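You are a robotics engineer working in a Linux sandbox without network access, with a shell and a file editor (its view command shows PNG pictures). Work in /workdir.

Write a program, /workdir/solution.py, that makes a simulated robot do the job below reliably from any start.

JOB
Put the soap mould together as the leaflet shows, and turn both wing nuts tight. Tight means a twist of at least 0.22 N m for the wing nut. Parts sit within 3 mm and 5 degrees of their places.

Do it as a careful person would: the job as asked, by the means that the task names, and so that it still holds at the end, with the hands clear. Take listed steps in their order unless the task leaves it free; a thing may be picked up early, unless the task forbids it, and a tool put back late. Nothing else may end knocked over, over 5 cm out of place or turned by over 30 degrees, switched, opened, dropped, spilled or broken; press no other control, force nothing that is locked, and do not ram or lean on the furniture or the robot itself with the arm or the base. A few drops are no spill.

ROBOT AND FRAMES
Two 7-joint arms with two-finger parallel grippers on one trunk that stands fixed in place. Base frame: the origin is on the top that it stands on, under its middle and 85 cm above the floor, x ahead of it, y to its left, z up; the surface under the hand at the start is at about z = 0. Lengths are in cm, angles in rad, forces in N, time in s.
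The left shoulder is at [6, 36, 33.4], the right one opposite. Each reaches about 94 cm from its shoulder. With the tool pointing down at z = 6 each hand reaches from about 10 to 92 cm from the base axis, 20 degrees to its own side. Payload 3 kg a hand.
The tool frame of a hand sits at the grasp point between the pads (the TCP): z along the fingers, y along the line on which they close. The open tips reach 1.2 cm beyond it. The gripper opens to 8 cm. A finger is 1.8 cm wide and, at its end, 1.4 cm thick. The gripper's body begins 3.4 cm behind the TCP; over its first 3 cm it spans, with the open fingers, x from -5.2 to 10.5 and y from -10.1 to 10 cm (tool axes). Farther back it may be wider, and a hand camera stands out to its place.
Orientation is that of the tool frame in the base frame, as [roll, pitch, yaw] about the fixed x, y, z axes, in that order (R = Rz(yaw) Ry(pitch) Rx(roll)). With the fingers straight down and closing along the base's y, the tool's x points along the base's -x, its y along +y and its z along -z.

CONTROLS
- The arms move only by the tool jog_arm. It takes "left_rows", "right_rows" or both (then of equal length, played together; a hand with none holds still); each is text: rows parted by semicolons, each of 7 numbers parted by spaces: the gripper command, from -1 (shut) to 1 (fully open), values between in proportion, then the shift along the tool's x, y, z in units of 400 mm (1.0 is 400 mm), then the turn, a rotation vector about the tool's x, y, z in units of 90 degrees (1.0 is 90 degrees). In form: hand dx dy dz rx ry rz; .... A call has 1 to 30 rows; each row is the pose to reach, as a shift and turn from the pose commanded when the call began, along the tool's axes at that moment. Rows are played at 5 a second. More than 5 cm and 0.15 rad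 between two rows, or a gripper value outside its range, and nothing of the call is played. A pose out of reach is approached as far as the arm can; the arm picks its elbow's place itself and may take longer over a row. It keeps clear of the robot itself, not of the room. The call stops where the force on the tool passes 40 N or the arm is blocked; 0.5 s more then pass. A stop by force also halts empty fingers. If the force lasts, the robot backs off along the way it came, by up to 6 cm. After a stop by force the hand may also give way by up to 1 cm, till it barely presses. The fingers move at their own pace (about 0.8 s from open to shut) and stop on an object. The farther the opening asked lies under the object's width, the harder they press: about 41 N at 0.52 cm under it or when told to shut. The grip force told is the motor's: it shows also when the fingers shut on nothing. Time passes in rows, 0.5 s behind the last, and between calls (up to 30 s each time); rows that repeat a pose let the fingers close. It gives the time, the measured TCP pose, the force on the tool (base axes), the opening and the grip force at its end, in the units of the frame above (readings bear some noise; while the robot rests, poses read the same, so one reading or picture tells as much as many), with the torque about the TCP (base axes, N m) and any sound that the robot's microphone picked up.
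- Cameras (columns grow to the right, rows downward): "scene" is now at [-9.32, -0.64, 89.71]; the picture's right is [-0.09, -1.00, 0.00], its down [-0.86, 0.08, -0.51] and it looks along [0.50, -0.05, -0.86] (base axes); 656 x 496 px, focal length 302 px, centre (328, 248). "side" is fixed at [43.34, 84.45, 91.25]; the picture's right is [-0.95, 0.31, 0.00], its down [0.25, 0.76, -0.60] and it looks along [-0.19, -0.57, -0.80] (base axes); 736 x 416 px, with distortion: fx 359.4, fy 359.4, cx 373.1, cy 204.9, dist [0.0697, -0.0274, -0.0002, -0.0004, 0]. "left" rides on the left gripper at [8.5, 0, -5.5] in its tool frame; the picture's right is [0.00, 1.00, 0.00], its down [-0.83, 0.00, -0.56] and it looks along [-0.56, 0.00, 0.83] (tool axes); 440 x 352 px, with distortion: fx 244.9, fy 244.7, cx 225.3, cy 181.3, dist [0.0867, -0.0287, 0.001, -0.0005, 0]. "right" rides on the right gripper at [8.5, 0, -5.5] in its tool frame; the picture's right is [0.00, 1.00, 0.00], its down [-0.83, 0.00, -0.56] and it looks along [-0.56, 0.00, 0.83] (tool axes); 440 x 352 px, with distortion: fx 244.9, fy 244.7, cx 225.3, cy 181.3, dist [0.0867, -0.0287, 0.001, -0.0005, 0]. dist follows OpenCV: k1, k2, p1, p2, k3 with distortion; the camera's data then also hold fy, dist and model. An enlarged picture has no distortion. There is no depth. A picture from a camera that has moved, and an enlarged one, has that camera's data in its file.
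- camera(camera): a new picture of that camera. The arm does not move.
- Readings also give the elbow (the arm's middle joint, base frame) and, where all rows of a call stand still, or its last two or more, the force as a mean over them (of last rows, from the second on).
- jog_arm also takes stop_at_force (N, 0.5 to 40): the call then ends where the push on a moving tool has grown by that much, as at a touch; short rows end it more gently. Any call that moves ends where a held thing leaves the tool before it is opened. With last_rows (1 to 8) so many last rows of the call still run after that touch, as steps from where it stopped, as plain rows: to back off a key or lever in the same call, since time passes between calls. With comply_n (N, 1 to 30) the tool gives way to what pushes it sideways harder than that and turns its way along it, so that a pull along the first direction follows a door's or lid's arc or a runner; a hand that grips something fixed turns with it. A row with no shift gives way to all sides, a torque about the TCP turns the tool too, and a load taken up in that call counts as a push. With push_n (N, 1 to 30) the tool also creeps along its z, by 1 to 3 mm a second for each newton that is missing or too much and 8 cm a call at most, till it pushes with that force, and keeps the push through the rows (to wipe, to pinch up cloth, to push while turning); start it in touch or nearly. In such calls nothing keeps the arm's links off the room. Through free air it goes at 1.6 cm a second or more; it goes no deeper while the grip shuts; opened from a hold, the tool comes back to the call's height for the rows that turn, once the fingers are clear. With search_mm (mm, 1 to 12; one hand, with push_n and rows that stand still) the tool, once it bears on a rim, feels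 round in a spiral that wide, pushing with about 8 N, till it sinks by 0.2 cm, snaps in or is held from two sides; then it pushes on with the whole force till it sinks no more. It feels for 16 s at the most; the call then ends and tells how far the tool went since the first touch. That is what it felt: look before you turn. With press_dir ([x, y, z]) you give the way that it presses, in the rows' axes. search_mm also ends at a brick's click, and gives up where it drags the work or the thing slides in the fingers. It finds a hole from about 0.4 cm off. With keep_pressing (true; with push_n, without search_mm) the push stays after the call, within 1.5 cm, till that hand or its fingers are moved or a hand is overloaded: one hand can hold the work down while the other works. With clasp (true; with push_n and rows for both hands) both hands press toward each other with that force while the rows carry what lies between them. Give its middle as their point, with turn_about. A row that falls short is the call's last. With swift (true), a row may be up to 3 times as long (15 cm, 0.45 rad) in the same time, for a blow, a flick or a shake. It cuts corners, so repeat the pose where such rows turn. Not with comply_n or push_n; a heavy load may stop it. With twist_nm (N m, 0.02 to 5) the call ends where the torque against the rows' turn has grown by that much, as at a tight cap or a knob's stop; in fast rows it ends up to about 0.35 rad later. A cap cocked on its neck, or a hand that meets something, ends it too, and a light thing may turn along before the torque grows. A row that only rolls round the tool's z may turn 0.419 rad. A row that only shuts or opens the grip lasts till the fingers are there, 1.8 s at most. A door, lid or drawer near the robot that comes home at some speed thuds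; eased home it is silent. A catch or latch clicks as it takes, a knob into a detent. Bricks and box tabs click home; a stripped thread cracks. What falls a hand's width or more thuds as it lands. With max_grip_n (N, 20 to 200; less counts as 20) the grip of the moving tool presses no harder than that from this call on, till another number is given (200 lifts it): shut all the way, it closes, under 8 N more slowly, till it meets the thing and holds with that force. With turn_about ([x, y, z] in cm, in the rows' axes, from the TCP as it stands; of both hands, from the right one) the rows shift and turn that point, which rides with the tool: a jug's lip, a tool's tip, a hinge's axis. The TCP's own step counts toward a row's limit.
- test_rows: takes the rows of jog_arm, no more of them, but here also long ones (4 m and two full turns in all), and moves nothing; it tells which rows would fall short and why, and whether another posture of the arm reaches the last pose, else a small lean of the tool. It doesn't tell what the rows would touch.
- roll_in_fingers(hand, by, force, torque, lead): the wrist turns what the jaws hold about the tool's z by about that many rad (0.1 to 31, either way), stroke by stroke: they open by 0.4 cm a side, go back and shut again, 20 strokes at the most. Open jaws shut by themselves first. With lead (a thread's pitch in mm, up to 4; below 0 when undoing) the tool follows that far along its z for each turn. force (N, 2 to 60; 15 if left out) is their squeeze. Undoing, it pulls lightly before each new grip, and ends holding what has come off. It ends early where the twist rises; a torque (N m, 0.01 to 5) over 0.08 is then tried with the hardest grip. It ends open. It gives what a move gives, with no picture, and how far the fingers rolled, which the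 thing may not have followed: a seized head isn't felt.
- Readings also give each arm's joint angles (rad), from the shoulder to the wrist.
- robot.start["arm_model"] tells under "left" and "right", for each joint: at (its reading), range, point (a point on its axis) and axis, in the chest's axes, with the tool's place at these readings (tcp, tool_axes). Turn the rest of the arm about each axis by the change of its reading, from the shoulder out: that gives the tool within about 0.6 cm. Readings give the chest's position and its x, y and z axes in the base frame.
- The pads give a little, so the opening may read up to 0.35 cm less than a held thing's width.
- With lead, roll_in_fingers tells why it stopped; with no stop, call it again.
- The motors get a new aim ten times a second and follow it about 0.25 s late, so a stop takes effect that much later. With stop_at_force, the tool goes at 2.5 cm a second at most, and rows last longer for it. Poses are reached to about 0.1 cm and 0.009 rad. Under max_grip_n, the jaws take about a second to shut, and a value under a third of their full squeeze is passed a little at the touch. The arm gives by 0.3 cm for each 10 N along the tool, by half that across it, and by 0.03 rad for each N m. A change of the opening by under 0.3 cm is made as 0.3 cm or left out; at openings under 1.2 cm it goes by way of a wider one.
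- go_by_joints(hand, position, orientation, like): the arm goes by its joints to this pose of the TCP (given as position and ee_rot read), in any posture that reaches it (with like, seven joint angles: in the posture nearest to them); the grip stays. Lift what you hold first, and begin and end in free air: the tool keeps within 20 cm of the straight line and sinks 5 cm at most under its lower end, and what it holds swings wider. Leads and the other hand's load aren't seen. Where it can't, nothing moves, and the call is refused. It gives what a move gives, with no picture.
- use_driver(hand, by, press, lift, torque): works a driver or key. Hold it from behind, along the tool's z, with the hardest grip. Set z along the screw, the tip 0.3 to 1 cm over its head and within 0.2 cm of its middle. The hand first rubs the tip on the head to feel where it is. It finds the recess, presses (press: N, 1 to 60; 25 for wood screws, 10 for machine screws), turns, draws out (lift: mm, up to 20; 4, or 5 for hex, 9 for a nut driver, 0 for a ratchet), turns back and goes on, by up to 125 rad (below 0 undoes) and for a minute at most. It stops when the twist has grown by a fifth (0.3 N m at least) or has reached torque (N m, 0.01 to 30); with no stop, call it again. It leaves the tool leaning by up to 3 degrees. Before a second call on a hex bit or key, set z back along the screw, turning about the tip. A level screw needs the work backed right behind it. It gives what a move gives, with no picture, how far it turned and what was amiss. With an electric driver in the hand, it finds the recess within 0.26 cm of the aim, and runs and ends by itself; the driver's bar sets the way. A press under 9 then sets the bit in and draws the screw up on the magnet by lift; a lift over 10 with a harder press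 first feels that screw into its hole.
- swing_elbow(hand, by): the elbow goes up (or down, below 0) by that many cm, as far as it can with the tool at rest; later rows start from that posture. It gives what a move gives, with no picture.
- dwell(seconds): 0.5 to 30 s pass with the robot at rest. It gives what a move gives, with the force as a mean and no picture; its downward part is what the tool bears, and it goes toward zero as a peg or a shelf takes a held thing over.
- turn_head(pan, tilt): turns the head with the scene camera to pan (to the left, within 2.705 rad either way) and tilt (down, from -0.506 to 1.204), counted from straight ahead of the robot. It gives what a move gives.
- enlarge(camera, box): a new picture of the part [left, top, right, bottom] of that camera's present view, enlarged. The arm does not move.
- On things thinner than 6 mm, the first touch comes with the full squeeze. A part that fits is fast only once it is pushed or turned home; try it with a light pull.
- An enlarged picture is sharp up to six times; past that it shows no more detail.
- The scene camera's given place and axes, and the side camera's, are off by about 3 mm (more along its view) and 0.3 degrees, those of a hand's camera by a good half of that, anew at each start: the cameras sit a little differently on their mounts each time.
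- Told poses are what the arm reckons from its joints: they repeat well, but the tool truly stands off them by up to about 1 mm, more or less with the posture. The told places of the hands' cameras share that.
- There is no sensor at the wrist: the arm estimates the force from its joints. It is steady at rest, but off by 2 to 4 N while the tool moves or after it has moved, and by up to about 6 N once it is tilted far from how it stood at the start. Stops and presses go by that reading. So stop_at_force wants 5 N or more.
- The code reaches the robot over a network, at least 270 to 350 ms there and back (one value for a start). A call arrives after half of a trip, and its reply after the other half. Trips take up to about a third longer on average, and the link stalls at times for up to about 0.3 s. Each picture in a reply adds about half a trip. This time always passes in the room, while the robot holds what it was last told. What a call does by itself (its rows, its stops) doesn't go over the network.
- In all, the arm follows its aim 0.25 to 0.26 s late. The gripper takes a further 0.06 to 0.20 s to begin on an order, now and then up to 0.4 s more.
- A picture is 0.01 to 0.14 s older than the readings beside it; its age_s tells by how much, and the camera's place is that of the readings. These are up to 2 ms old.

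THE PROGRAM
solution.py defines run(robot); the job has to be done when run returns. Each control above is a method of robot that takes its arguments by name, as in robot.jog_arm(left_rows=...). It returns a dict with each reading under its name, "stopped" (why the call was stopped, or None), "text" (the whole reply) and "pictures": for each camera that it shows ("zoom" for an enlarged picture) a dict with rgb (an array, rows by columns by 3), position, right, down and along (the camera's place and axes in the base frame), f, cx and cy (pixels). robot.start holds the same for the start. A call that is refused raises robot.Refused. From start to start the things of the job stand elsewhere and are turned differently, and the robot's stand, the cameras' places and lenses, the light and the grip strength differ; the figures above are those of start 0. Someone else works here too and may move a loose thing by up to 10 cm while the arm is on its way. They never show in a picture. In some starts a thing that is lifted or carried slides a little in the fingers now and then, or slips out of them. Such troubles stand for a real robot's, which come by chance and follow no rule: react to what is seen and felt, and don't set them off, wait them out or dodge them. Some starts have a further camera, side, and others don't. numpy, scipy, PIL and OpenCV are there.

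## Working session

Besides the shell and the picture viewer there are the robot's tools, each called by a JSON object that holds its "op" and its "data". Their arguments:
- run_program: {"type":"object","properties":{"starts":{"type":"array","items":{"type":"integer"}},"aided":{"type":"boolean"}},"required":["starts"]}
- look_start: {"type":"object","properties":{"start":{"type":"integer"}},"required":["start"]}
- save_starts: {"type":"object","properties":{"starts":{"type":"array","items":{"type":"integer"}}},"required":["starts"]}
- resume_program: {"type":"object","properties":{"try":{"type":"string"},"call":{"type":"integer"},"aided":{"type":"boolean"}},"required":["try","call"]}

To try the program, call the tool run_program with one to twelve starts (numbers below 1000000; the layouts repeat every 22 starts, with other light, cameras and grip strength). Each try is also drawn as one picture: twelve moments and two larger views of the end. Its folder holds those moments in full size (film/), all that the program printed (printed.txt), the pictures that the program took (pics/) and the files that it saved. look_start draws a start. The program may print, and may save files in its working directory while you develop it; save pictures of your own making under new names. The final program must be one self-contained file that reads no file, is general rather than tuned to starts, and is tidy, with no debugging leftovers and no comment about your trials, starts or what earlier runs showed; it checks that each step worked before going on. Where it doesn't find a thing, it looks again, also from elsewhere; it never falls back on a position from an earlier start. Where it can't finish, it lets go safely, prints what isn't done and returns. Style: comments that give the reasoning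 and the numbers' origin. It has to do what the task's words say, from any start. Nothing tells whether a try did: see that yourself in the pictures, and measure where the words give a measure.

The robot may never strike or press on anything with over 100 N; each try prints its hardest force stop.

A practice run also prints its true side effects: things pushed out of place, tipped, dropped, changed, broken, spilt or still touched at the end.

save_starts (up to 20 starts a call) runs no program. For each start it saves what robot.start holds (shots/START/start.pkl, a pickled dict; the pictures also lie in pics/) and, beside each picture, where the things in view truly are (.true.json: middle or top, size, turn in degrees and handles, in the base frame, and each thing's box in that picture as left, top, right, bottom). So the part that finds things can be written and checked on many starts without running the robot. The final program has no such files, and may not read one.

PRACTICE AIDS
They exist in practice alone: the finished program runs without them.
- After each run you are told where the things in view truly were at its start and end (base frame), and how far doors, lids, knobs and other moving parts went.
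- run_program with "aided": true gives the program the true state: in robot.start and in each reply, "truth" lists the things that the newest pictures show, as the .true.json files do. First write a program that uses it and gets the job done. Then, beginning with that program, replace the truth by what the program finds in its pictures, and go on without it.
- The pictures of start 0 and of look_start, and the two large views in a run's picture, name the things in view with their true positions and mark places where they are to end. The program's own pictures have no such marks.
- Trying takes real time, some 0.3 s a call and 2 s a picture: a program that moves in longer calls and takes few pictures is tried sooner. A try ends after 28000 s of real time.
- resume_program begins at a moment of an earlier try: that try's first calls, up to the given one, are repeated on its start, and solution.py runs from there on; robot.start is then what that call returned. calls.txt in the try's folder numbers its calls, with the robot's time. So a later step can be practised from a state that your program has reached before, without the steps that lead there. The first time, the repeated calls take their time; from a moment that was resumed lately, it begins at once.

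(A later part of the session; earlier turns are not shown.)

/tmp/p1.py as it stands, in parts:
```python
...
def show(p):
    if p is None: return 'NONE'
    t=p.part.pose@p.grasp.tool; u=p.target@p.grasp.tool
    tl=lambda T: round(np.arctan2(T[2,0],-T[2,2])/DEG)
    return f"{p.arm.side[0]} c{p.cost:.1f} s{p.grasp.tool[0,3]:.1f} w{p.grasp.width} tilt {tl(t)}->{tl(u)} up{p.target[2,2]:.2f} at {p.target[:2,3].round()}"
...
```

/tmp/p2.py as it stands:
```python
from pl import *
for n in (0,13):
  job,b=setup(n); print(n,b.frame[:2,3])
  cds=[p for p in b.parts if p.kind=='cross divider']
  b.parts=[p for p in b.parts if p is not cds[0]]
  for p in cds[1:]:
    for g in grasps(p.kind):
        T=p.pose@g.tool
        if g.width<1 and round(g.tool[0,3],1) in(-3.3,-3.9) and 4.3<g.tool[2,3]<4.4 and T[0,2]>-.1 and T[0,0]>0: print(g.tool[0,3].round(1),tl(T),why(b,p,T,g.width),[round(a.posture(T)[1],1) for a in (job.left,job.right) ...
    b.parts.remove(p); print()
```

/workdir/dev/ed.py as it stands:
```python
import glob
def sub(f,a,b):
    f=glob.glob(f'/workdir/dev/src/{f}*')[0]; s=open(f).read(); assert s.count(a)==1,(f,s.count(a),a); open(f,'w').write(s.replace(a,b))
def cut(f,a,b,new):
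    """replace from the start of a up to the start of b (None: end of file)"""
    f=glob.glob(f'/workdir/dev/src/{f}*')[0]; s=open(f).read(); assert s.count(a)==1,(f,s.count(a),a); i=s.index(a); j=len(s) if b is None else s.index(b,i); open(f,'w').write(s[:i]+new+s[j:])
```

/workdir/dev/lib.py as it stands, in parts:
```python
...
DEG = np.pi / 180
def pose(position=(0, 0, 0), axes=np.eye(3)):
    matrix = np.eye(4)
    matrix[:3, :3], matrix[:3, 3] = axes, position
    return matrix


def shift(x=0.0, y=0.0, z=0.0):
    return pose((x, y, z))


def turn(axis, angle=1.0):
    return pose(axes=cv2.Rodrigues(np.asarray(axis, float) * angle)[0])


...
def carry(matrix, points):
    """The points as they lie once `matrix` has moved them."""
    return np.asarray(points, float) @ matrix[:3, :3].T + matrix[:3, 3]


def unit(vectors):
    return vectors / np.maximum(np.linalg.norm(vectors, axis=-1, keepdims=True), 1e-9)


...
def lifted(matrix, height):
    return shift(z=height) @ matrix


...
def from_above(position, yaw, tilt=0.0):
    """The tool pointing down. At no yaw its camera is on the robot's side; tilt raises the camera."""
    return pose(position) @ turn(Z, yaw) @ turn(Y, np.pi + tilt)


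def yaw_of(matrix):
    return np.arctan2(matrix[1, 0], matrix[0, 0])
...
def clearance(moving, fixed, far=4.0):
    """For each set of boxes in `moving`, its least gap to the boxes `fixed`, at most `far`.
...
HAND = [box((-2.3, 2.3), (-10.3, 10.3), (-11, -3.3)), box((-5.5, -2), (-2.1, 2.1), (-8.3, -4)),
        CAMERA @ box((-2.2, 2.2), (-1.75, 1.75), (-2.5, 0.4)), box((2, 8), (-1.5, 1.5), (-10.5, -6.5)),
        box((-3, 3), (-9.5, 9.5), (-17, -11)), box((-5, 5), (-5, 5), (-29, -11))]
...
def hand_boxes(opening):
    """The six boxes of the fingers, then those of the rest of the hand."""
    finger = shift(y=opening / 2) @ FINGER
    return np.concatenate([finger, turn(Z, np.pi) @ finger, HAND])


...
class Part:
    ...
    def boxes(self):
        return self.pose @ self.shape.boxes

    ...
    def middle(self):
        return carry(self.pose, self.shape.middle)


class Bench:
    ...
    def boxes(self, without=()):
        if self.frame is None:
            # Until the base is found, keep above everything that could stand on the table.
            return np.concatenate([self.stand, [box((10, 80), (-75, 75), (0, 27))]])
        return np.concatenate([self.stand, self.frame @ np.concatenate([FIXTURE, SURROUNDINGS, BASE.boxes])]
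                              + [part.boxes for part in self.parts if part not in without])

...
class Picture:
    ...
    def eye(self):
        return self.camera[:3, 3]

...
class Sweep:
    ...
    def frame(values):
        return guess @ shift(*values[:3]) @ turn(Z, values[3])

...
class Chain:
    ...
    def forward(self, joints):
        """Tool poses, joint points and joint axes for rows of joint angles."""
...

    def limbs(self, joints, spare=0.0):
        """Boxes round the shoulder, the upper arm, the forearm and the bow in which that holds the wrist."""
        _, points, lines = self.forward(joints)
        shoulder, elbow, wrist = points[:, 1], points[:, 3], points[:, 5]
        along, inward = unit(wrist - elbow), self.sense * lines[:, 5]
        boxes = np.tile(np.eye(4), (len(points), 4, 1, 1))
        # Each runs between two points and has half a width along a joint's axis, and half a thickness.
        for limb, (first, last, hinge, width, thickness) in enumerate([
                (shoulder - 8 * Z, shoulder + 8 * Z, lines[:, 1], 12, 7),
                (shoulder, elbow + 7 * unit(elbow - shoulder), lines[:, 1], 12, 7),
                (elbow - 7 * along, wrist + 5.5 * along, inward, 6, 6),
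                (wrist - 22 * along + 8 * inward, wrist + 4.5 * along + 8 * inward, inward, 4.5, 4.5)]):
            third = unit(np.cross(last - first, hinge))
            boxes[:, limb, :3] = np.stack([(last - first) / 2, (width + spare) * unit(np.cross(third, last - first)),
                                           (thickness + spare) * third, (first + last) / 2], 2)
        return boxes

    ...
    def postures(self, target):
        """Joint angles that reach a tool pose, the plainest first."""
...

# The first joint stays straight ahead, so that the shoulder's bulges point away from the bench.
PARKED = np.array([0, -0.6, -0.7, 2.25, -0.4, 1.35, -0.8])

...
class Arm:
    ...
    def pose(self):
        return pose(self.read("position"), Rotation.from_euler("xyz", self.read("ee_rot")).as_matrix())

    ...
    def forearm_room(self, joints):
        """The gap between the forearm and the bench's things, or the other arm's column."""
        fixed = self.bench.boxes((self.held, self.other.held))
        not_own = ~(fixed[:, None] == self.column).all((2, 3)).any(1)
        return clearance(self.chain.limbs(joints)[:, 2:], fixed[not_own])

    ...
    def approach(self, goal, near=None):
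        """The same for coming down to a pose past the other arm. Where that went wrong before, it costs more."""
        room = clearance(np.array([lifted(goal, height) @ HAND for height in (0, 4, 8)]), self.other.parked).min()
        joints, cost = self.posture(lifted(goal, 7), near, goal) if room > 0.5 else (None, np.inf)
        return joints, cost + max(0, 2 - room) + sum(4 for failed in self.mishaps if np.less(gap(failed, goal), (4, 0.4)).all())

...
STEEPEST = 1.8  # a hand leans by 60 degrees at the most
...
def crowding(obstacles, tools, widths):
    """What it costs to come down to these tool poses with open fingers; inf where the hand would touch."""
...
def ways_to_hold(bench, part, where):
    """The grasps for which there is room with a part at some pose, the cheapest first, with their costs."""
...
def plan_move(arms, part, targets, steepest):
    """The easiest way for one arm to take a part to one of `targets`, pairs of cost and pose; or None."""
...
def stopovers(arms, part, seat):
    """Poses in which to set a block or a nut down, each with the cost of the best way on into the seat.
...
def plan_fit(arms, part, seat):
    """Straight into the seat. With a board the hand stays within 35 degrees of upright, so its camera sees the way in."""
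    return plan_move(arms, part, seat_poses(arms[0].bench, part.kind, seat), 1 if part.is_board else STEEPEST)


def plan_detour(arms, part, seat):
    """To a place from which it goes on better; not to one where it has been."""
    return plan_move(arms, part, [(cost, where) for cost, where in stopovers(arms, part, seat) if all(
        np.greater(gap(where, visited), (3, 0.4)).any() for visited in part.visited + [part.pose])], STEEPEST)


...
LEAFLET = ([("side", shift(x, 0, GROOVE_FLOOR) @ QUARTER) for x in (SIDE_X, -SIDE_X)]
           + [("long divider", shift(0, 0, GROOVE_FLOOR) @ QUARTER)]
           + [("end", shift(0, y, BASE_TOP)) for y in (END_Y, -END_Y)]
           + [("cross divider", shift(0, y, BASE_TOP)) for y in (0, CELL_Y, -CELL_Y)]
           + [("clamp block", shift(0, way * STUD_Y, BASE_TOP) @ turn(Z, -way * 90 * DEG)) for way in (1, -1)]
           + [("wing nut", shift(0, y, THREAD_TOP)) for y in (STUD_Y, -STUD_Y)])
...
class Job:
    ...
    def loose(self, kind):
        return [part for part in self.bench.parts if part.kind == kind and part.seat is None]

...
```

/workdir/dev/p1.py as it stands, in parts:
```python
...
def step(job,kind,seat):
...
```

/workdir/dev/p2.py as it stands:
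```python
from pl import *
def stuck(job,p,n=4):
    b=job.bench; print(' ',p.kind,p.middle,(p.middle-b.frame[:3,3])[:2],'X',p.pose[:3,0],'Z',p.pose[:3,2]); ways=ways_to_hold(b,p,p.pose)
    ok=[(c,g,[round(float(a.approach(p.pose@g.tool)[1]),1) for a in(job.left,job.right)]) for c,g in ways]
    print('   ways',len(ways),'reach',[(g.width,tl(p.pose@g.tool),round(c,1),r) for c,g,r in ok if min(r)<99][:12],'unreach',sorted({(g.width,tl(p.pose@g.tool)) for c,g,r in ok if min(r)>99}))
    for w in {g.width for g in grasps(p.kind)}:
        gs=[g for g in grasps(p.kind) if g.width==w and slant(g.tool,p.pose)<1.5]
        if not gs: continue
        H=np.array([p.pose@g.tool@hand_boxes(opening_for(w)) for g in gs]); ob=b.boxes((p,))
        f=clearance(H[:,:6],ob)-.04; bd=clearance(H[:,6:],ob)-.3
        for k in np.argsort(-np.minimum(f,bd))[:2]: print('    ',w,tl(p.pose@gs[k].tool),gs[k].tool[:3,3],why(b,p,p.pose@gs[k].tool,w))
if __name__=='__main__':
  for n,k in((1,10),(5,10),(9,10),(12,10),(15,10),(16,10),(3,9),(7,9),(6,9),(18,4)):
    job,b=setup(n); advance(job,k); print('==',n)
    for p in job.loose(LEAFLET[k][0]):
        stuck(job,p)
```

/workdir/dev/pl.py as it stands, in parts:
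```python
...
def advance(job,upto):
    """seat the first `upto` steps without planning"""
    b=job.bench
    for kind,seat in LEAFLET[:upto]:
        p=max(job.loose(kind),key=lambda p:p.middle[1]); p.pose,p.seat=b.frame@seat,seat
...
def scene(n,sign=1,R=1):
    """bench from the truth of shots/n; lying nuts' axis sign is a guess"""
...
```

```bash
cd /workdir && cat > dev/m3.py <<'E'
from p1 import *
from p2 import stuck
job,b=scene(3); advance(job,8); kind,seat=LEAFLET[8]
how,p=step(job,kind,seat); p.part.pose,p.part.seat=p.target,seat
kind,seat=LEAFLET[9]; q=job.loose(kind)[0]
for _ in range(3):
    S=stopovers(job.arms,q,seat); up=[s for s in S if s[1][2,2]>.9]; ly=[s for s in S if s[1][2,2]<.9]
    for nm,L in(('up',up),('ly',ly)): print(nm,len(L),sorted(round(float(c),1) for c,_ in L)[:5],show(plan_move(job.arms,q,L,STEEPEST)))
    print('fit',show(plan_fit(job.arms,q,seat)))
    d=plan_detour(job.arms,q,seat); print(show(d),d.target[2,:3],[round(float(c),1) for c,w in S if np.allclose(w,d.target)]); q.visited.append(q.pose); q.pose=d.target
job,b=scene(0); advance(job,10)
for q in job.loose('wing nut'): stuck(job,q)
E
dev/py dev/m3.py
```

```text
up 144 [2.2, 2.2, 2.2, 2.2, 2.2] NONE
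ly 96 [8.8, 9.0, 9.1, 9.2, 9.2] l c14.6 s0.0 w3.6 tilt -10->-10 up0.00 at [ 14. -21.]
fit NONE
l c14.6 s0.0 w3.6 tilt -10->-10 up0.00 at [ 14. -21.] [0. 1. 0.] [10.0]
up 144 [2.2, 2.2, 2.2, 2.2, 2.2] NONE
ly 96 [8.8, 9.0, 9.1, 9.2, 9.2] l c11.8 s0.0 w3.6 tilt -10->-10 up0.00 at [ 14. -21.]
fit NONE
l c14.3 s0.7 w4.9 tilt 0->0 up0.00 at [ 12. -14.] [0. 1. 0.] [11.6]
up 144 [2.2, 2.2, 2.2, 2.2, 2.2] NONE
ly 96 [8.8, 9.0, 9.1, 9.2, 9.2] l c12.0 s0.0 w3.6 tilt -10->-10 up0.00 at [ 14. -21.]
fit NONE
l c13.9 s0.7 w4.9 tilt 0->0 up0.00 at [11. -6.] [0. 1. 0.] [11.5]
  wing nut [15.4 -6.   1.7] [-16.35  -9.17] X [-0.6   0.75  0.28] Z [0.78 0.63 0.  ]
   ways 12 reach [] unreach [(4.05, -10), (4.05, 0), (4.05, 10), (4.05, 20)]
     1.46 6 [0.09 0.49 0.73] f0:0.01@[-3, -1, 0] b6:-0.15@[0, -4, 5]
     1.46 6 [0.14 0.79 0.73] f0:0.31@[-3, -1, 0] b6:-0.15@[0, -4, 5]
     4.1 0 [0.  0.7 1.1] f3:-0.74@[-3, -1, 0] b6:1.35@[-14, -18, 2]
     4.1 0 [0.   0.7  2.15] f3:-0.74@[-3, -1, 0] b6:0.76@[0, 0, 1]
     4.05 0 [0.15 0.54 1.21] f3:0.16@[-3, -1, 0] b6:1.47@[-32, -3, 2]
     4.05 0 [0.15 0.54 2.53] f3:0.16@[-3, -1, 0] b6:2.49@[-32, -3, 2]
  wing nut [ 17.  -14.3   1.7] [-14.75 -17.47] X [-0.22 -0.94  0.28] Z [-0.97  0.22  0.  ]
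   ways 60 reach [(1.46, -4, np.float64(2.2), [1.0, inf]), (1.46, 4, np.float64(2.2), [1.0, inf]), (1.46, 4, np.float64(2.2), [1.0, inf]), (1.46, -4, np.float64(2.2), [1.0, inf]), (1.46, -6, np.float64(2.2), [0.5, inf]), (1.46, 6, np.float64(2.2), [0.5, inf]), (1.46, 6, np.float64(2.3), [0.5, inf]), (1.46, -6, np.float64(2.3), [0.5, inf]), (1.46, -16, np.float64(2.6), [0.6, inf]), (1.46, 16, np.float64(2.6), [0.6, inf]), (1.46, -4, np.float64(2.6), [1.0, inf]), (1.46, 4, np.float64(2.6), [1.0, inf])] unreach [(4.05, -30), (4.05, -20), (4.05, -10), (4.05, 0), (4.05, 10), (4.05, 20), (4.05, 30)]
     1.46 4 [0.5  1.36 0.73] f0:0.99@[-3, -1, 0] b8:2.81@[0, -9, 5]
     1.46 -4 [0.5  1.36 0.73] f3:0.99@[-3, -1, 0] b8:2.57@[-26, -39, 5]
     4.1 0 [0.  0.7 1.8] f0:-0.74@[-3, -1, 0] b6:1.03@[-17, -9, 2]
     4.1 0 [0.  0.7 2.5] f0:-0.74@[-3, -1, 0] b6:0.79@[-17, -9, 2]
     4.05 0 [0.15 0.54 1.21] f0:0.16@[-3, -1, 0] b6:2.86@[0, 0, 1]
     4.05 0 [0.15 0.54 1.21] f0:0.16@[-3, -1, 0] b6:2.86@[0, 0, 1]
```

```bash
cd /workdir && cat > dev/m4.py <<'E'
from p1 import *
def best(job,q):
    ways=ways_to_hold(job.bench,q,q.pose); out=(np.inf,0)
    for c,g in ways:
        if c>out[0]: break
        out=min(out,(c+min(a.approach(q.pose@g.tool)[1] for a in job.arms),g.width))
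    return out
def press(job,q):
    top=np.r_[q.middle[:2],carry(q.pose,q.shape.corners)[:,2].max()]
    T=[from_above(top,h*15*DEG,t*DEG)@shift(z=-1.2)  for h in range(24) for t in (0,)]
    T=[lifted(t,0.1) for t in T]
    c=crowding(job.bench.boxes((q,)),T,[0]*len(T))
    r=[x+min(a.approach(t)[1] for a in job.arms) for x,t in zip(c,T) if x<99]
    return f"P{sum(x<99 for x in r)}:{min(r+[99]):.1f}"
for n in map(int,sys.argv[1:]):
    s=f"{n:2d} "
    for sign in(1,-1):
      for R in(1,-1):
        job,b=scene(n,sign,R); advance(job,8)
        if sign==R==1:
            for q in job.loose('clamp block'):
                c=best(job,q)
                if c[0]>5: s+=f"[block {c[0]:.1f} {press(job,q)}]"
        for q,(k,seat) in zip(job.loose('clamp block'),LEAFLET[8:]): q.pose,q.seat=b.frame@seat,seat
        for q in job.loose('wing nut'):
            c=best(job,q); s+=f" {c[0]:.1f}"+(f"({press(job,q)})" if c[0]>99 else 'a' if c[1]<2 else '')
        s+=' |'
    print(s,flush=True)
E
dev/par dev/m4.py "0 1 2 3 4 5 6 7 8 9 10" "11 12 13 14 15 16 17 18 19 20 21"
```

```text
 0  inf(P0:99.0) 2.7a | 3.3 2.6a | 4.1 2.6a | 4.5 2.7a |
 1  inf(P4:1.0) 2.2a | inf(P4:1.0) 2.3a | inf(P4:1.0) 2.3a | inf(P4:1.0) 2.2a |
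 2  3.4a 2.1 | 2.8a 3.2a | 2.8a 3.1 | 3.4a 2.9a |
 3  2.8a 2.8a | 2.7a 2.6a | 2.9a 2.4a | 3.1a 2.2a |
 4  3.1a 4.8 | 3.5 4.3a | 3.5 4.6 | 3.0a 4.6 |
 5  3.2a 2.8a | inf(P0:99.0) 3.3a | inf(P0:99.0) 3.3a | 3.3a 2.8a |
 6  4.4a 3.8a | 2.6a 3.1a | 2.6a 3.2a | 4.8a 3.8a |
 7  0.3 3.3a | 0.3 3.0a | 0.3 3.0a | 0.3 3.3a |
 8  0.6 3.5 | 0.6 3.5 | 0.6 3.6a | 0.6 4.3 |
 9  3.9a 3.3 | 3.9a 4.7 | 0.4 3.9 | 0.4 3.9 |
10  0.3 2.9 | 0.3 3.0a | 0.3 2.8a | 0.3 2.9 |
11  2.5a 2.3a | 2.4a 2.4a | 2.3a 2.3a | 2.3a 2.3a |
12  5.1 4.0 | 5.1 4.0 | inf(P4:1.1) 3.9 | inf(P4:1.1) 3.9 |
13  2.8a 4.2 | 3.1a 4.2 | 3.1a 3.8 | 2.8a 3.8 |
14  inf(P2:1.8) 3.1a | inf(P2:1.8) 2.6a | inf(P2:1.8) 2.6a | inf(P2:1.8) 3.1a |
15  inf(P0:99.0) inf(P0:99.0) | 3.7a 3.5a | 3.5a 3.4a | inf(P0:99.0) inf(P0:99.0) |
16  inf(P0:99.0) 6.1 | inf(P0:99.0) 6.1 | 1.2 5.7 | 1.2 5.7 |
17  4.2a inf(P0:99.0) | 2.9a inf(P0:99.0) | 3.5a inf(P0:99.0) | 5.0a inf(P0:99.0) |
18  0.6 0.1 | 0.6 0.1 | 0.6 0.1 | 0.6 0.1 |
19  4.2 2.9a | 4.2 2.1 | 4.0 2.7 | 4.0 2.6a |
20  3.9a 1.1 | 3.9a 1.1 | inf(P3:2.1) 1.1 | inf(P3:2.1) 1.1 |
21  3.4a 2.9a | 3.1a 3.6a | 3.2a 3.6a | 3.4a 3.0a |
```

```bash
cd /workdir && cat > dev/m5.py <<'E'
from p1 import *
def press(job,q):
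    top=np.r_[q.middle[:2],carry(q.pose,q.shape.corners)[:,2].max()+.3]
    for t,r in((0,0),(15,0),(-15,0),(30,0),(0,15),(0,-15)):
        T=[from_above(top,h*30*DEG,t*DEG)@turn(X,r*DEG)@shift(z=-1.2)  for h in range(12)]
        c=crowding(job.bench.boxes((q,)),T,[0]*len(T)); s=''
        for x,U in zip(c,T):
            if x>99: s+='   .   '; continue
            for a in(job.left,job.right):
                room=clearance(np.array([lifted(U, height) @ HAND for height in (0, 4, 8)]), a.other.parked).min()
                P=a.chain.postures(lifted(U,7)); v=a.approach(U)[1]
                s+=f"{v:3.1f}" if v<10 else ' o ' if room<.5 else ' k ' if not len(P) else ' f '
            s+='|'
        print(f"{t:3d}{r:4d}",s)
for n,k in((0,0),(15,0),(15,1),(17,1),(16,0),(5,0)):
    job,b=scene(n,1,1 if n!=5 else -1); advance(job,10); q=job.loose('wing nut')[k]; print(n,q.middle); press(job,q)
E
dev/py dev/m5.py
```

```text
0 [15.4 -6.   1.7]
  0   0    .    f  k | k  k |   .      .    f  k | f  k | f  k | f  k |   .      .    f  k |
 15   0  f  f | f  f |   .      .      .      .      .      .    f  k |   .      .   1.1 k |
-15   0    .      .    f  k |   .      .   1.1 k |   .      .      .      .      .      .   
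 30   0    .   0.30.6|   .      .      .      .      .      .    o  f |   .      .      .   
  0  15    .   1.7 f |   .      .    f  f | f  k | f  f |1.0 f |1.1 k |   .      .    f  f |
  0 -15  f  f | f  f | f  k |   .      .    f  f |1.2 f |1.0 f |   .      .    f  f |   .   
15 [ 18.3 -24.1   1.7]
  0   0  o  k |   .      .      .      .      .    o  k | o  k | o  k |   .      .      .   
 15   0 0.9 k |   .      .    o  k |   .      .      .      .      .      .      .      .   
-15   0    .      .      .      .      .      .   0.1 k |1.3 k | o  k | o  k |   .      .   
 30   0    .   0.1 k |0.6 k |1.8 k |   .      .      .      .      .      .      .      .   
  0  15  o  k |   .      .      .      .      .      .      .      .      .      .      .   
  0 -15    .      .      .      .      .      .    o  k | o  k | o  k |   .      .      .   
15 [ 14.3  -19.     0.85]
  0   0    .      .      .      .    o  k |   .      .    o  k | o  k | o  k | o  k |   .   
 15   0  o  k | f  k |0.9 k |0.5 k | o  k |   .      .      .      .      .      .      .   
-15   0    .      .      .      .      .      .    o  k |1.9 k |0.7 k |0.5 k | o  k |   .   
 30   0 0.1 k |0.2 k |1.4 k |0.8 k |   .      .      .      .      .      .      .      .   
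  0  15  o  k | o  k |   .      .      .      .      .    o  k | o  k | o  k | o  k |   .   
  0 -15    .      .      .    o  k | o  k |   .    o  k | o  k | o  k | o  k |   .      .   
17 [ 19.2  -21.5    0.99]
  0   0  o  k |   .      .    o  k |   .      .    o  k | o  k | o  k | o  k |   .      .   
 15   0 0.6 k |1.1 k |1.8 k | o  k |   .      .      .      .      .      .      .      .   
-15   0    .      .      .      .      .      .   0.1 k |0.4 k |0.5 k | o  k |   .      .   
 30   0 0.0 k |0.1 k |0.5 k |0.7 k |1.9 k |   .      .      .      .      .      .   0.0 k |
  0  15  o  k |   .      .      .      .      .      .    o  k | o  k | o  k | o  k | o  k |
  0 -15    .      .      .    o  k | o  k | o  k | o  k | o  k | o  k | o  k |   .      .   
16 [14.5  -7.6   0.98]
  0   0  f  k | f  k | f  k |   .    f  k | f  k | f  k | f  k | f  k |   .    f  k |   .   
 15   0  f  k | f  f | f  f |   .      .      .      .      .    f  k |   .      .   0.9 k |
-15   0    .      .    f  k |   .      .   0.9 k |   .      .    f  f |   .      .      .   
 30   0 0.21.2|0.20.9|   .      .      .      .      .      .      .    o 3.0|   .      .   
  0  15    .      .      .      .    f  f | f  k | f  k |   .   0.9 k |   .      .    f  f |
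  0 -15  f  k | f  f | f  k |   .      .    f  f |   .      .      .      .    f  f |   .   
5 [ 19.   -25.4    0.82]
  0   0    .      .      .      .      .      .    o  k | o  k | o  k |   .      .      .   
 15   0    .      .      .      .      .      .      .      .      .      .      .      .   
-15   0    .      .      .      .      .      .   0.1 k |0.8 k | o  k |   .      .      .   
 30   0 0.0 k |0.0 k |0.5 k | o  k |   .      .      .      .      .      .      .      .   
  0  15  o  k |   .      .      .      .      .      .    o  k | o  k |   .      .      .   
  0 -15    .      .      .      .      .      .    o  k | o  k | o  k |   .      .      .   
```

```bash
cd /workdir && cat > dev/m6.py <<'E'
from p1 import *
job,b=scene(15); a=job.right
for q in(PARKED,[.5,-.6,-1.3,2.25,-.6,1.1,-.8],[.5,-.5,-1.3,2.2,-.55,1.1,-.8],[.6,-.5,-1.4,2.15,-.55,1.1,-.8],[.7,-.5,-1.5,2.1,-.55,1.1,-.8],[.8,-.45,-1.6,2.1,-.5,1.05,-.8]):
    T,P,L=a.chain.forward(np.array(q)); T=T[0]
    print(q,'tcp',T[:3,3].round(),'z',T[:3,2],'elbow',P[0,3].round(),'wrist',P[0,5].round(),'yaw',round(yaw_of(T)/DEG),
      [round(float(clearance(lifted(from_above((x,y,3),h*DEG),8)@HAND,a.chain.limbs(np.array(q),1.5)[0],12)),1) for x,y in((19,-21),(15,-19),(19,-27),(24,-30)) for h in(0,)])
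E
dev/py dev/m6.py; ls runs/030_start3/ runs/030_start3/film
```

```text
[ 0.   -0.6  -0.7   2.25 -0.4   1.35 -0.8 ] tcp [ 34. -69.  43.] z [ 0.02 -0.04 -1.  ] elbow [ -7. -41.  63.] wrist [ 25. -64.  64.] yaw -165 [-0.5, -2.5, -0.5, 3.9]
[0.5, -0.6, -1.3, 2.25, -0.6, 1.1, -0.8] tcp [ 37. -76.  31.] z [ 0.07  0.   -1.  ] elbow [ -4. -51.  61.] wrist [ 28. -72.  51.] yaw -161 [2.9, 0.4, 0.0, 3.0]
[0.5, -0.5, -1.3, 2.2, -0.55, 1.1, -0.8] tcp [ 37. -77.  33.] z [ 0.03 -0.04 -1.  ] elbow [ -2. -49.  62.] wrist [ 29. -72.  53.] yaw -164 [2.9, 0.4, 0.0, 3.0]
[0.6, -0.5, -1.4, 2.15, -0.55, 1.1, -0.8] tcp [ 38. -78.  32.] z [ 0.04 -0.03 -1.  ] elbow [ -1. -51.  62.] wrist [ 30. -73.  52.] yaw -164 [2.9, 0.7, -0.5, 1.9]
[0.7, -0.5, -1.5, 2.1, -0.55, 1.1, -0.8] tcp [ 39. -80.  32.] z [ 0.04 -0.02 -1.  ] elbow [  0. -52.  61.] wrist [ 30. -75.  52.] yaw -165 [2.7, 0.9, -1.2, 0.7]
[0.8, -0.45, -1.6, 2.1, -0.5, 1.05, -0.8] tcp [ 40. -79.  30.] z [ 0.04 -0.01 -1.  ] elbow [  2. -52.  62.] wrist [ 32. -75.  50.] yaw -166 [2.4, 1.1, -1.9, -0.6]
runs/030_start3/:
calls.txt
film
film.png
log.txt
pics
printed.txt
solution.py
tape.pkl

runs/030_start3/film:
00_0s.png
01_49s.png
02_89s.png
03_148s.png
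04_209s.png
05_293s.png
06_410s.png
07_568s.png
08_744s.png
09_917s.png
10_1073s.png
11_1211s.png
```

View /workdir/runs/030_start3/film/08_744s.png

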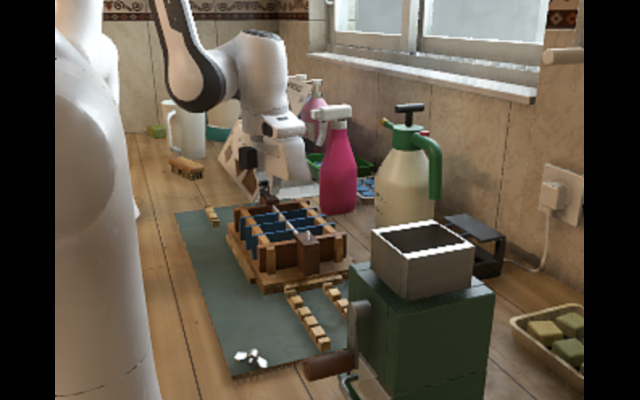

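```bash
cd /workdir && cat > /tmp/edit.py <<'E'
from ed import *
cut('40','''    def limbs(self''','''            third = unit(''','''    def limbs(self, joints, spare=0.0):
        """Boxes round the shoulder (two), the upper arm, the elbow, the forearm and the bow in which that holds the wrist."""
        _, points, lines = self.forward(joints)
        shoulder, elbow, wrist = points[:, 1], points[:, 3], points[:, 5]
        bend = shoulder + 19 * self.sense * lines[:, 2]
        along, inward = unit(wrist - elbow), self.sense * lines[:, 5]
        boxes = np.tile(np.eye(4), (len(points), 6, 1, 1))
        # Each runs between two points and has half a width along a joint's axis, and half a thickness.
        for limb, (first, last, hinge, width, thickness) in enumerate([
                (shoulder - 7.5 * Z, shoulder + 7.5 * Z, lines[:, 1], 10, 5.5),
                (shoulder - 6 * Z, shoulder + 6 * Z, lines[:, 1], 13, 3.5),
                (shoulder, bend, lines[:, 1], 6.5, 6),
                (bend, elbow + 7 * unit(elbow - bend), lines[:, 3], 12, 7),
                (elbow - 7 * along, wrist + 5.5 * along, inward, 6, 6),
                (wrist - 22 * along + 8 * inward, wrist + 4.5 * along + 8 * inward, inward, 4.5, 4.5)]):
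''')
sub('50','self.chain.limbs(joints)[:, 2:]','self.chain.limbs(joints)[:, 4:]')
sub('50','''# The first joint stays straight ahead, so that the shoulder's bulges point away from the bench.
PARKED = np.array([0, -0.6, -0.7, 2.25, -0.4, 1.35, -0.8])''','''# The first joint stays turned a little inward, so that the shoulder's bulges point away from the bench.
PARKED = np.array([0.3, -0.65, -1.0, 2.1, -0.55, 1.4, -0.8])''')
E
PYTHONPATH=dev python /tmp/edit.py; cat > dev/m6.py <<'E'
from p1 import *
job,b=scene(15)
for a in job.arms:
  for q in(PARKED,):
    T,P,L=a.chain.forward(np.array(q)); T=T[0]
    print(a.chain.limbs(q)[0][:,:3,3].round().tolist())
    print(q,'tcp',T[:3,3].round(),'z',T[:3,2],'elbow',P[0,3].round(),'wrist',P[0,5].round(),'yaw',round(yaw_of(T)/DEG),clearance(T@hand_boxes(8),b.boxes(),30),
      [round(float(clearance(lifted(from_above((x,y,3),h*DEG),8)@HAND,a.chain.limbs(np.array(q),1.5)[0],12)),1) for x,y in((19,-21),(15,-19),(19,-27),(24,-30)) for h in(0,)])
E
dev/py dev/m6.py; dev/par dev/m4.py "0 1 2 3 4 5 6 7 8 9 10" "11 12 13 14 15 16 17 18 19 20 21" | grep inf
```

```text
[[6.0, 36.0, 33.0], [6.0, 36.0, 33.0], [1.0, 38.0, 41.0], [-6.0, 45.0, 58.0], [8.0, 58.0, 62.0], [22.0, 58.0, 63.0]]
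[ 0.3  -0.65 -1.    2.1  -0.55  1.4  -0.8 ] tcp [33. 75. 43.] z [ 0.04  0.03 -1.  ] elbow [-7. 47. 61.] wrist [25. 70. 64.] yaw 164 11.418823456482304 [12.0, 12.0, 12.0, 12.0]
[[6.0, -36.0, 33.0], [6.0, -36.0, 33.0], [1.0, -38.0, 41.0], [-6.0, -45.0, 58.0], [8.0, -58.0, 62.0], [22.0, -58.0, 63.0]]
[ 0.3  -0.65 -1.    2.1  -0.55  1.4  -0.8 ] tcp [ 33. -75.  43.] z [ 0.04 -0.04 -1.  ] elbow [ -7. -47.  61.] wrist [ 25. -70.  64.] yaw -164 22.690132296494735 [3.6, 0.4, 1.8, 4.4]
 0  inf(P0:99.0) 2.6a | 3.3 2.6a | 4.1 2.6a | 4.5 2.6a |
 1  inf(P4:1.0) 2.2a | inf(P4:1.0) 2.3a | inf(P4:1.0) 2.3a | inf(P4:1.0) 2.2a |
 5  3.2a 2.8a | inf(P4:0.4) 3.3a | inf(P4:0.4) 3.3a | 3.3a 2.8a |
12  4.8 3.0a | 4.8 3.4a | inf(P4:1.1) 2.7a | inf(P4:1.1) 2.8a |
14  inf(P20:0.5) 2.3a | inf(P20:0.5) 2.3a | inf(P20:0.5) 2.3a | inf(P20:0.5) 2.3a |
16  inf(P0:99.0) 5.7 | inf(P0:99.0) 5.7 | 1.2 5.1 | 1.2 5.1 |
17  4.2a inf(P7:0.5) | 2.9a inf(P7:0.5) | 3.5a inf(P7:0.5) | 5.0a inf(P7:0.5) |
```

```bash
cd /workdir && awk '$1>=529 && $1<=541' runs/030_start0/log.txt | cut -c1-230; echo; awk '$1>=374 && $1<=384' runs/030_start0/log.txt | cut -c1-230
```

```text
 529 1062.2   . jog r [31.6  14.59 13.24] F [-2.7  0.8 -1.5] M [ 0.02 -0.19 -0.12] w 5.44   
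 530 1062.2   fit_pose -> MOULD 0.70 [-0.   -0.14  0.04] r[0.1 0.  0.1] moved [-0.   -0.14  0.04  0.07  0.    0.05] 0.0s
 530 1062.2   fit_pose -> wing nut 0.64 [-0.04 11.34  8.2 ] r[  -0.1    0.1 -133.3] moved [-0.01 -0.04  0.05 -0.07  0.09 -2.92] 0.0s
 530 1062.2   fit_pose -> wing nut 0.49 [-0.04 11.34  8.19] r[  -0.2    0.1 -144.7] moved [ 0.   -0.04  0.04 -0.15  0.1   0.66] 0.0s
 530 1062.2   fit_pose -> wing nut 0.48 [-0.05 11.35  8.21] r[  -0.1    0.  -119.2] moved [-0.02 -0.05  0.05 -0.11 -0.   -3.84] 0.0s
 530 1062.2   fit_pose -> wing nut 0.38 [-0.04 11.33  8.69] r[  -0.1    0.1 -133.3] moved [-0.   -0.04 -0.06 -0.01  0.02 -2.95] 0.0s
 530 1062.2   fit_pose -> wing nut 0.32 [-0.02 11.31  8.7 ] r[  -0.1    0.1 -146.4] moved [ 0.   -0.01 -0.05 -0.04  0.05 -1.06] 0.0s
 530 1062.2   fit_pose -> wing nut 0.30 [-0.03 11.32  8.71] r[  -0.     0.1 -119.2] moved [-0.01 -0.02 -0.04 -0.01  0.03 -3.9 ] 0.0s
 530 1062.2 fit_next STATE wing nut [  0.   -11.45   8.7 ]
 530 1062.2   take right wing nut c32.9 at[0.18 0.62 1.77] w4.05 tilt 20->20 from [-17.14 -10.     1.74] r[ 90.3 -15.8 128.2] to [-13.   -10.97   1.73] r[ 90.  -16.    0.1]
 531 1072.0     . jog r [31.62 14.58 13.23] F [-2.7  0.9 -1.4] M [ 0.01 -0.19 -0.12] w 4.85   
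 532 1073.7     . go_ r [31.03  8.71 19.96] F [-3.1  2.7 -1.4] M [ 0.03 -0.27 -0.09] w 4.85   
 533 1076.4     . go_ r [16.01 -5.64  7.35] F [-2.1  3.6 -0.3] M [-0.3  -0.21 -0.01] w 4.85   
 534 1076.4     fit_pose -> wing nut 0.68 [-16.98 -10.08   1.73] r[ 90.1 -16.  128.2] moved [-0.16  0.04  0.07 -0.18  0.04  0.23] 0.0s
 534 1076.4     fit_pose -> wing nut 0.50 [-16.99 -10.09   1.73] r[ 90.  -31.7 129. ] moved [-0.15  0.08  0.06  0.15  0.79 -0.14] 0.0s
 534 1076.4     fit_pose -> wing nut 0.48 [-16.98 -10.05   1.73] r[ 90.3   0.2 124.2] moved [-0.14 -0.    0.1  -0.01 -4.08  0.06] 0.0s
 535 1078.3     . jog r [16.23 -5.73  4.7 ] F [-1.9  3.2 -1.9] M [-0.27 -0.06  0.2 ] w 4.85   
 536 1080.6     . jog r [16.26 -5.7   2.41] F [-1.5  0.8 -0.3] M [ 0.05 -0.08  0.08] w 4.85 {'stop_at_force': 8} stopped in row 7 (right hand): the force on the tool passed its limit at 40 N (the reading 
 537 1081.8     . jog r [16.25 -5.68  2.47] F [-2.   0.5 -1.1] M [ 0.12 -0.05  0.05] w 4.85   
 538 1083.8     . jog r [16.22 -5.71  2.51] F [-3.   2.5 -0.8] M [-0.12 -0.09  0.14] w 1.34   
 538 1083.8 recover SETBACK the wing nut is not in the fingers
 539 1085.3   . jog r [16.23 -5.7   2.51] F [-3.   2.7 -0.8] M [-0.14 -0.08  0.15] w 2.14   
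 540 1086.8   . jog r [16.21 -5.66  6.49] F [-0.8  2.2 -0.1] M [-0.15  0.03  0.01] w 2.14   
 541 1089.0   . go_ r [18.52 -1.16 10.76] F [-2.7  1.7 -1.7] M [-0.06 -0.08  0.16] w 2.14   

 374  722.9   . go_ l [22.41 -6.55 11.25] F [-1.3 -0.3  1.2] M [ 0.01 -0.03 -0.03] w 4.83   
 375  722.9   recognise wing nut [15.56 -6.13  1.68]
 375  722.9   recognise -> 0.68 [-17.14 -10.     1.72] r[ 90.3 -15.8 128.2] 1.4s
 375  722.9 fit_next STATE wing nut [ 0.   11.45  8.7 ]
 375  722.9   take left wing nut c20.4 at[0.18 1.03 0.73] w1.46 tilt -8->-6 from [-12.87 -19.26   1.74] r[ 90.7 -17.9 179.7] to [-13.   -25.04   1.73] r[  90.   -16.  -179.9]
 376  742.0     . jog l [22.43 -6.52 11.26] F [-1.1 -0.2  1.3] M [-0.01 -0.01 -0.02] w 2.23   
 377  745.2     . go_ l [ 19.02 -15.29   7.78] F [-0.8  1.7  0.9] M [-0.24 -0.09  0.14] w 2.23   
 378  745.2     fit_pose -> wing nut 0.57 [-12.92 -19.22   1.74] r[  90.8  -17.7 -178.7] moved [ 0.05 -0.02  0.03  0.57  1.51 -0.19] 0.0s
 378  745.2     fit_pose -> wing nut 0.54 [-13.11 -19.15   1.74] r[ 90.6 -33.9 179.2] moved [ 0.2  -0.14  0.1  -0.25 -0.17  0.  ] 0.0s
 378  745.2     fit_pose -> wing nut 0.40 [-12.84 -19.27   1.75] r[  90.7   -2.1 -178. ] moved [-0.03  0.   -0.01  0.09  2.08  0.19] 0.0s
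 379  747.1     . jog l [ 19.03 -15.16   5.04] F [-1.2  0.6  0.1] M [-0.14 -0.17  0.08] w 2.23   
 380  749.2     . jog l [ 18.96 -15.22   2.69] F [-1.5 -0.2  0.8] M [-0.05 -0.16  0.07] w 2.23 {'stop_at_force': 8}  
 381  750.6     . jog l [ 18.94 -15.21   2.6 ] F [-1.1  0.2  0.7] M [-0.09 -0.12  0.07] w 1.38   
 382  752.2     . jog l [ 18.92 -15.21   4.67] F [0.1 2.3 1.3] M [-0.23 -0.1  -0.02] w 0.0  stopped in row 3 (left hand): the held thing left the tool; the commanded pose is now the  
 382  752.2 recover SETBACK the wing nut is not in the fingers
 383  753.7   . jog l [ 18.91 -15.21   4.65] F [0.  2.3 1.2] M [-0.23 -0.11 -0.02] w 1.21   
 384  755.1   . jog l [ 18.9  -15.2    8.64] F [-1.5  0.4  0.9] M [ 0.01 -0.07 -0.11] w 1.21   
```

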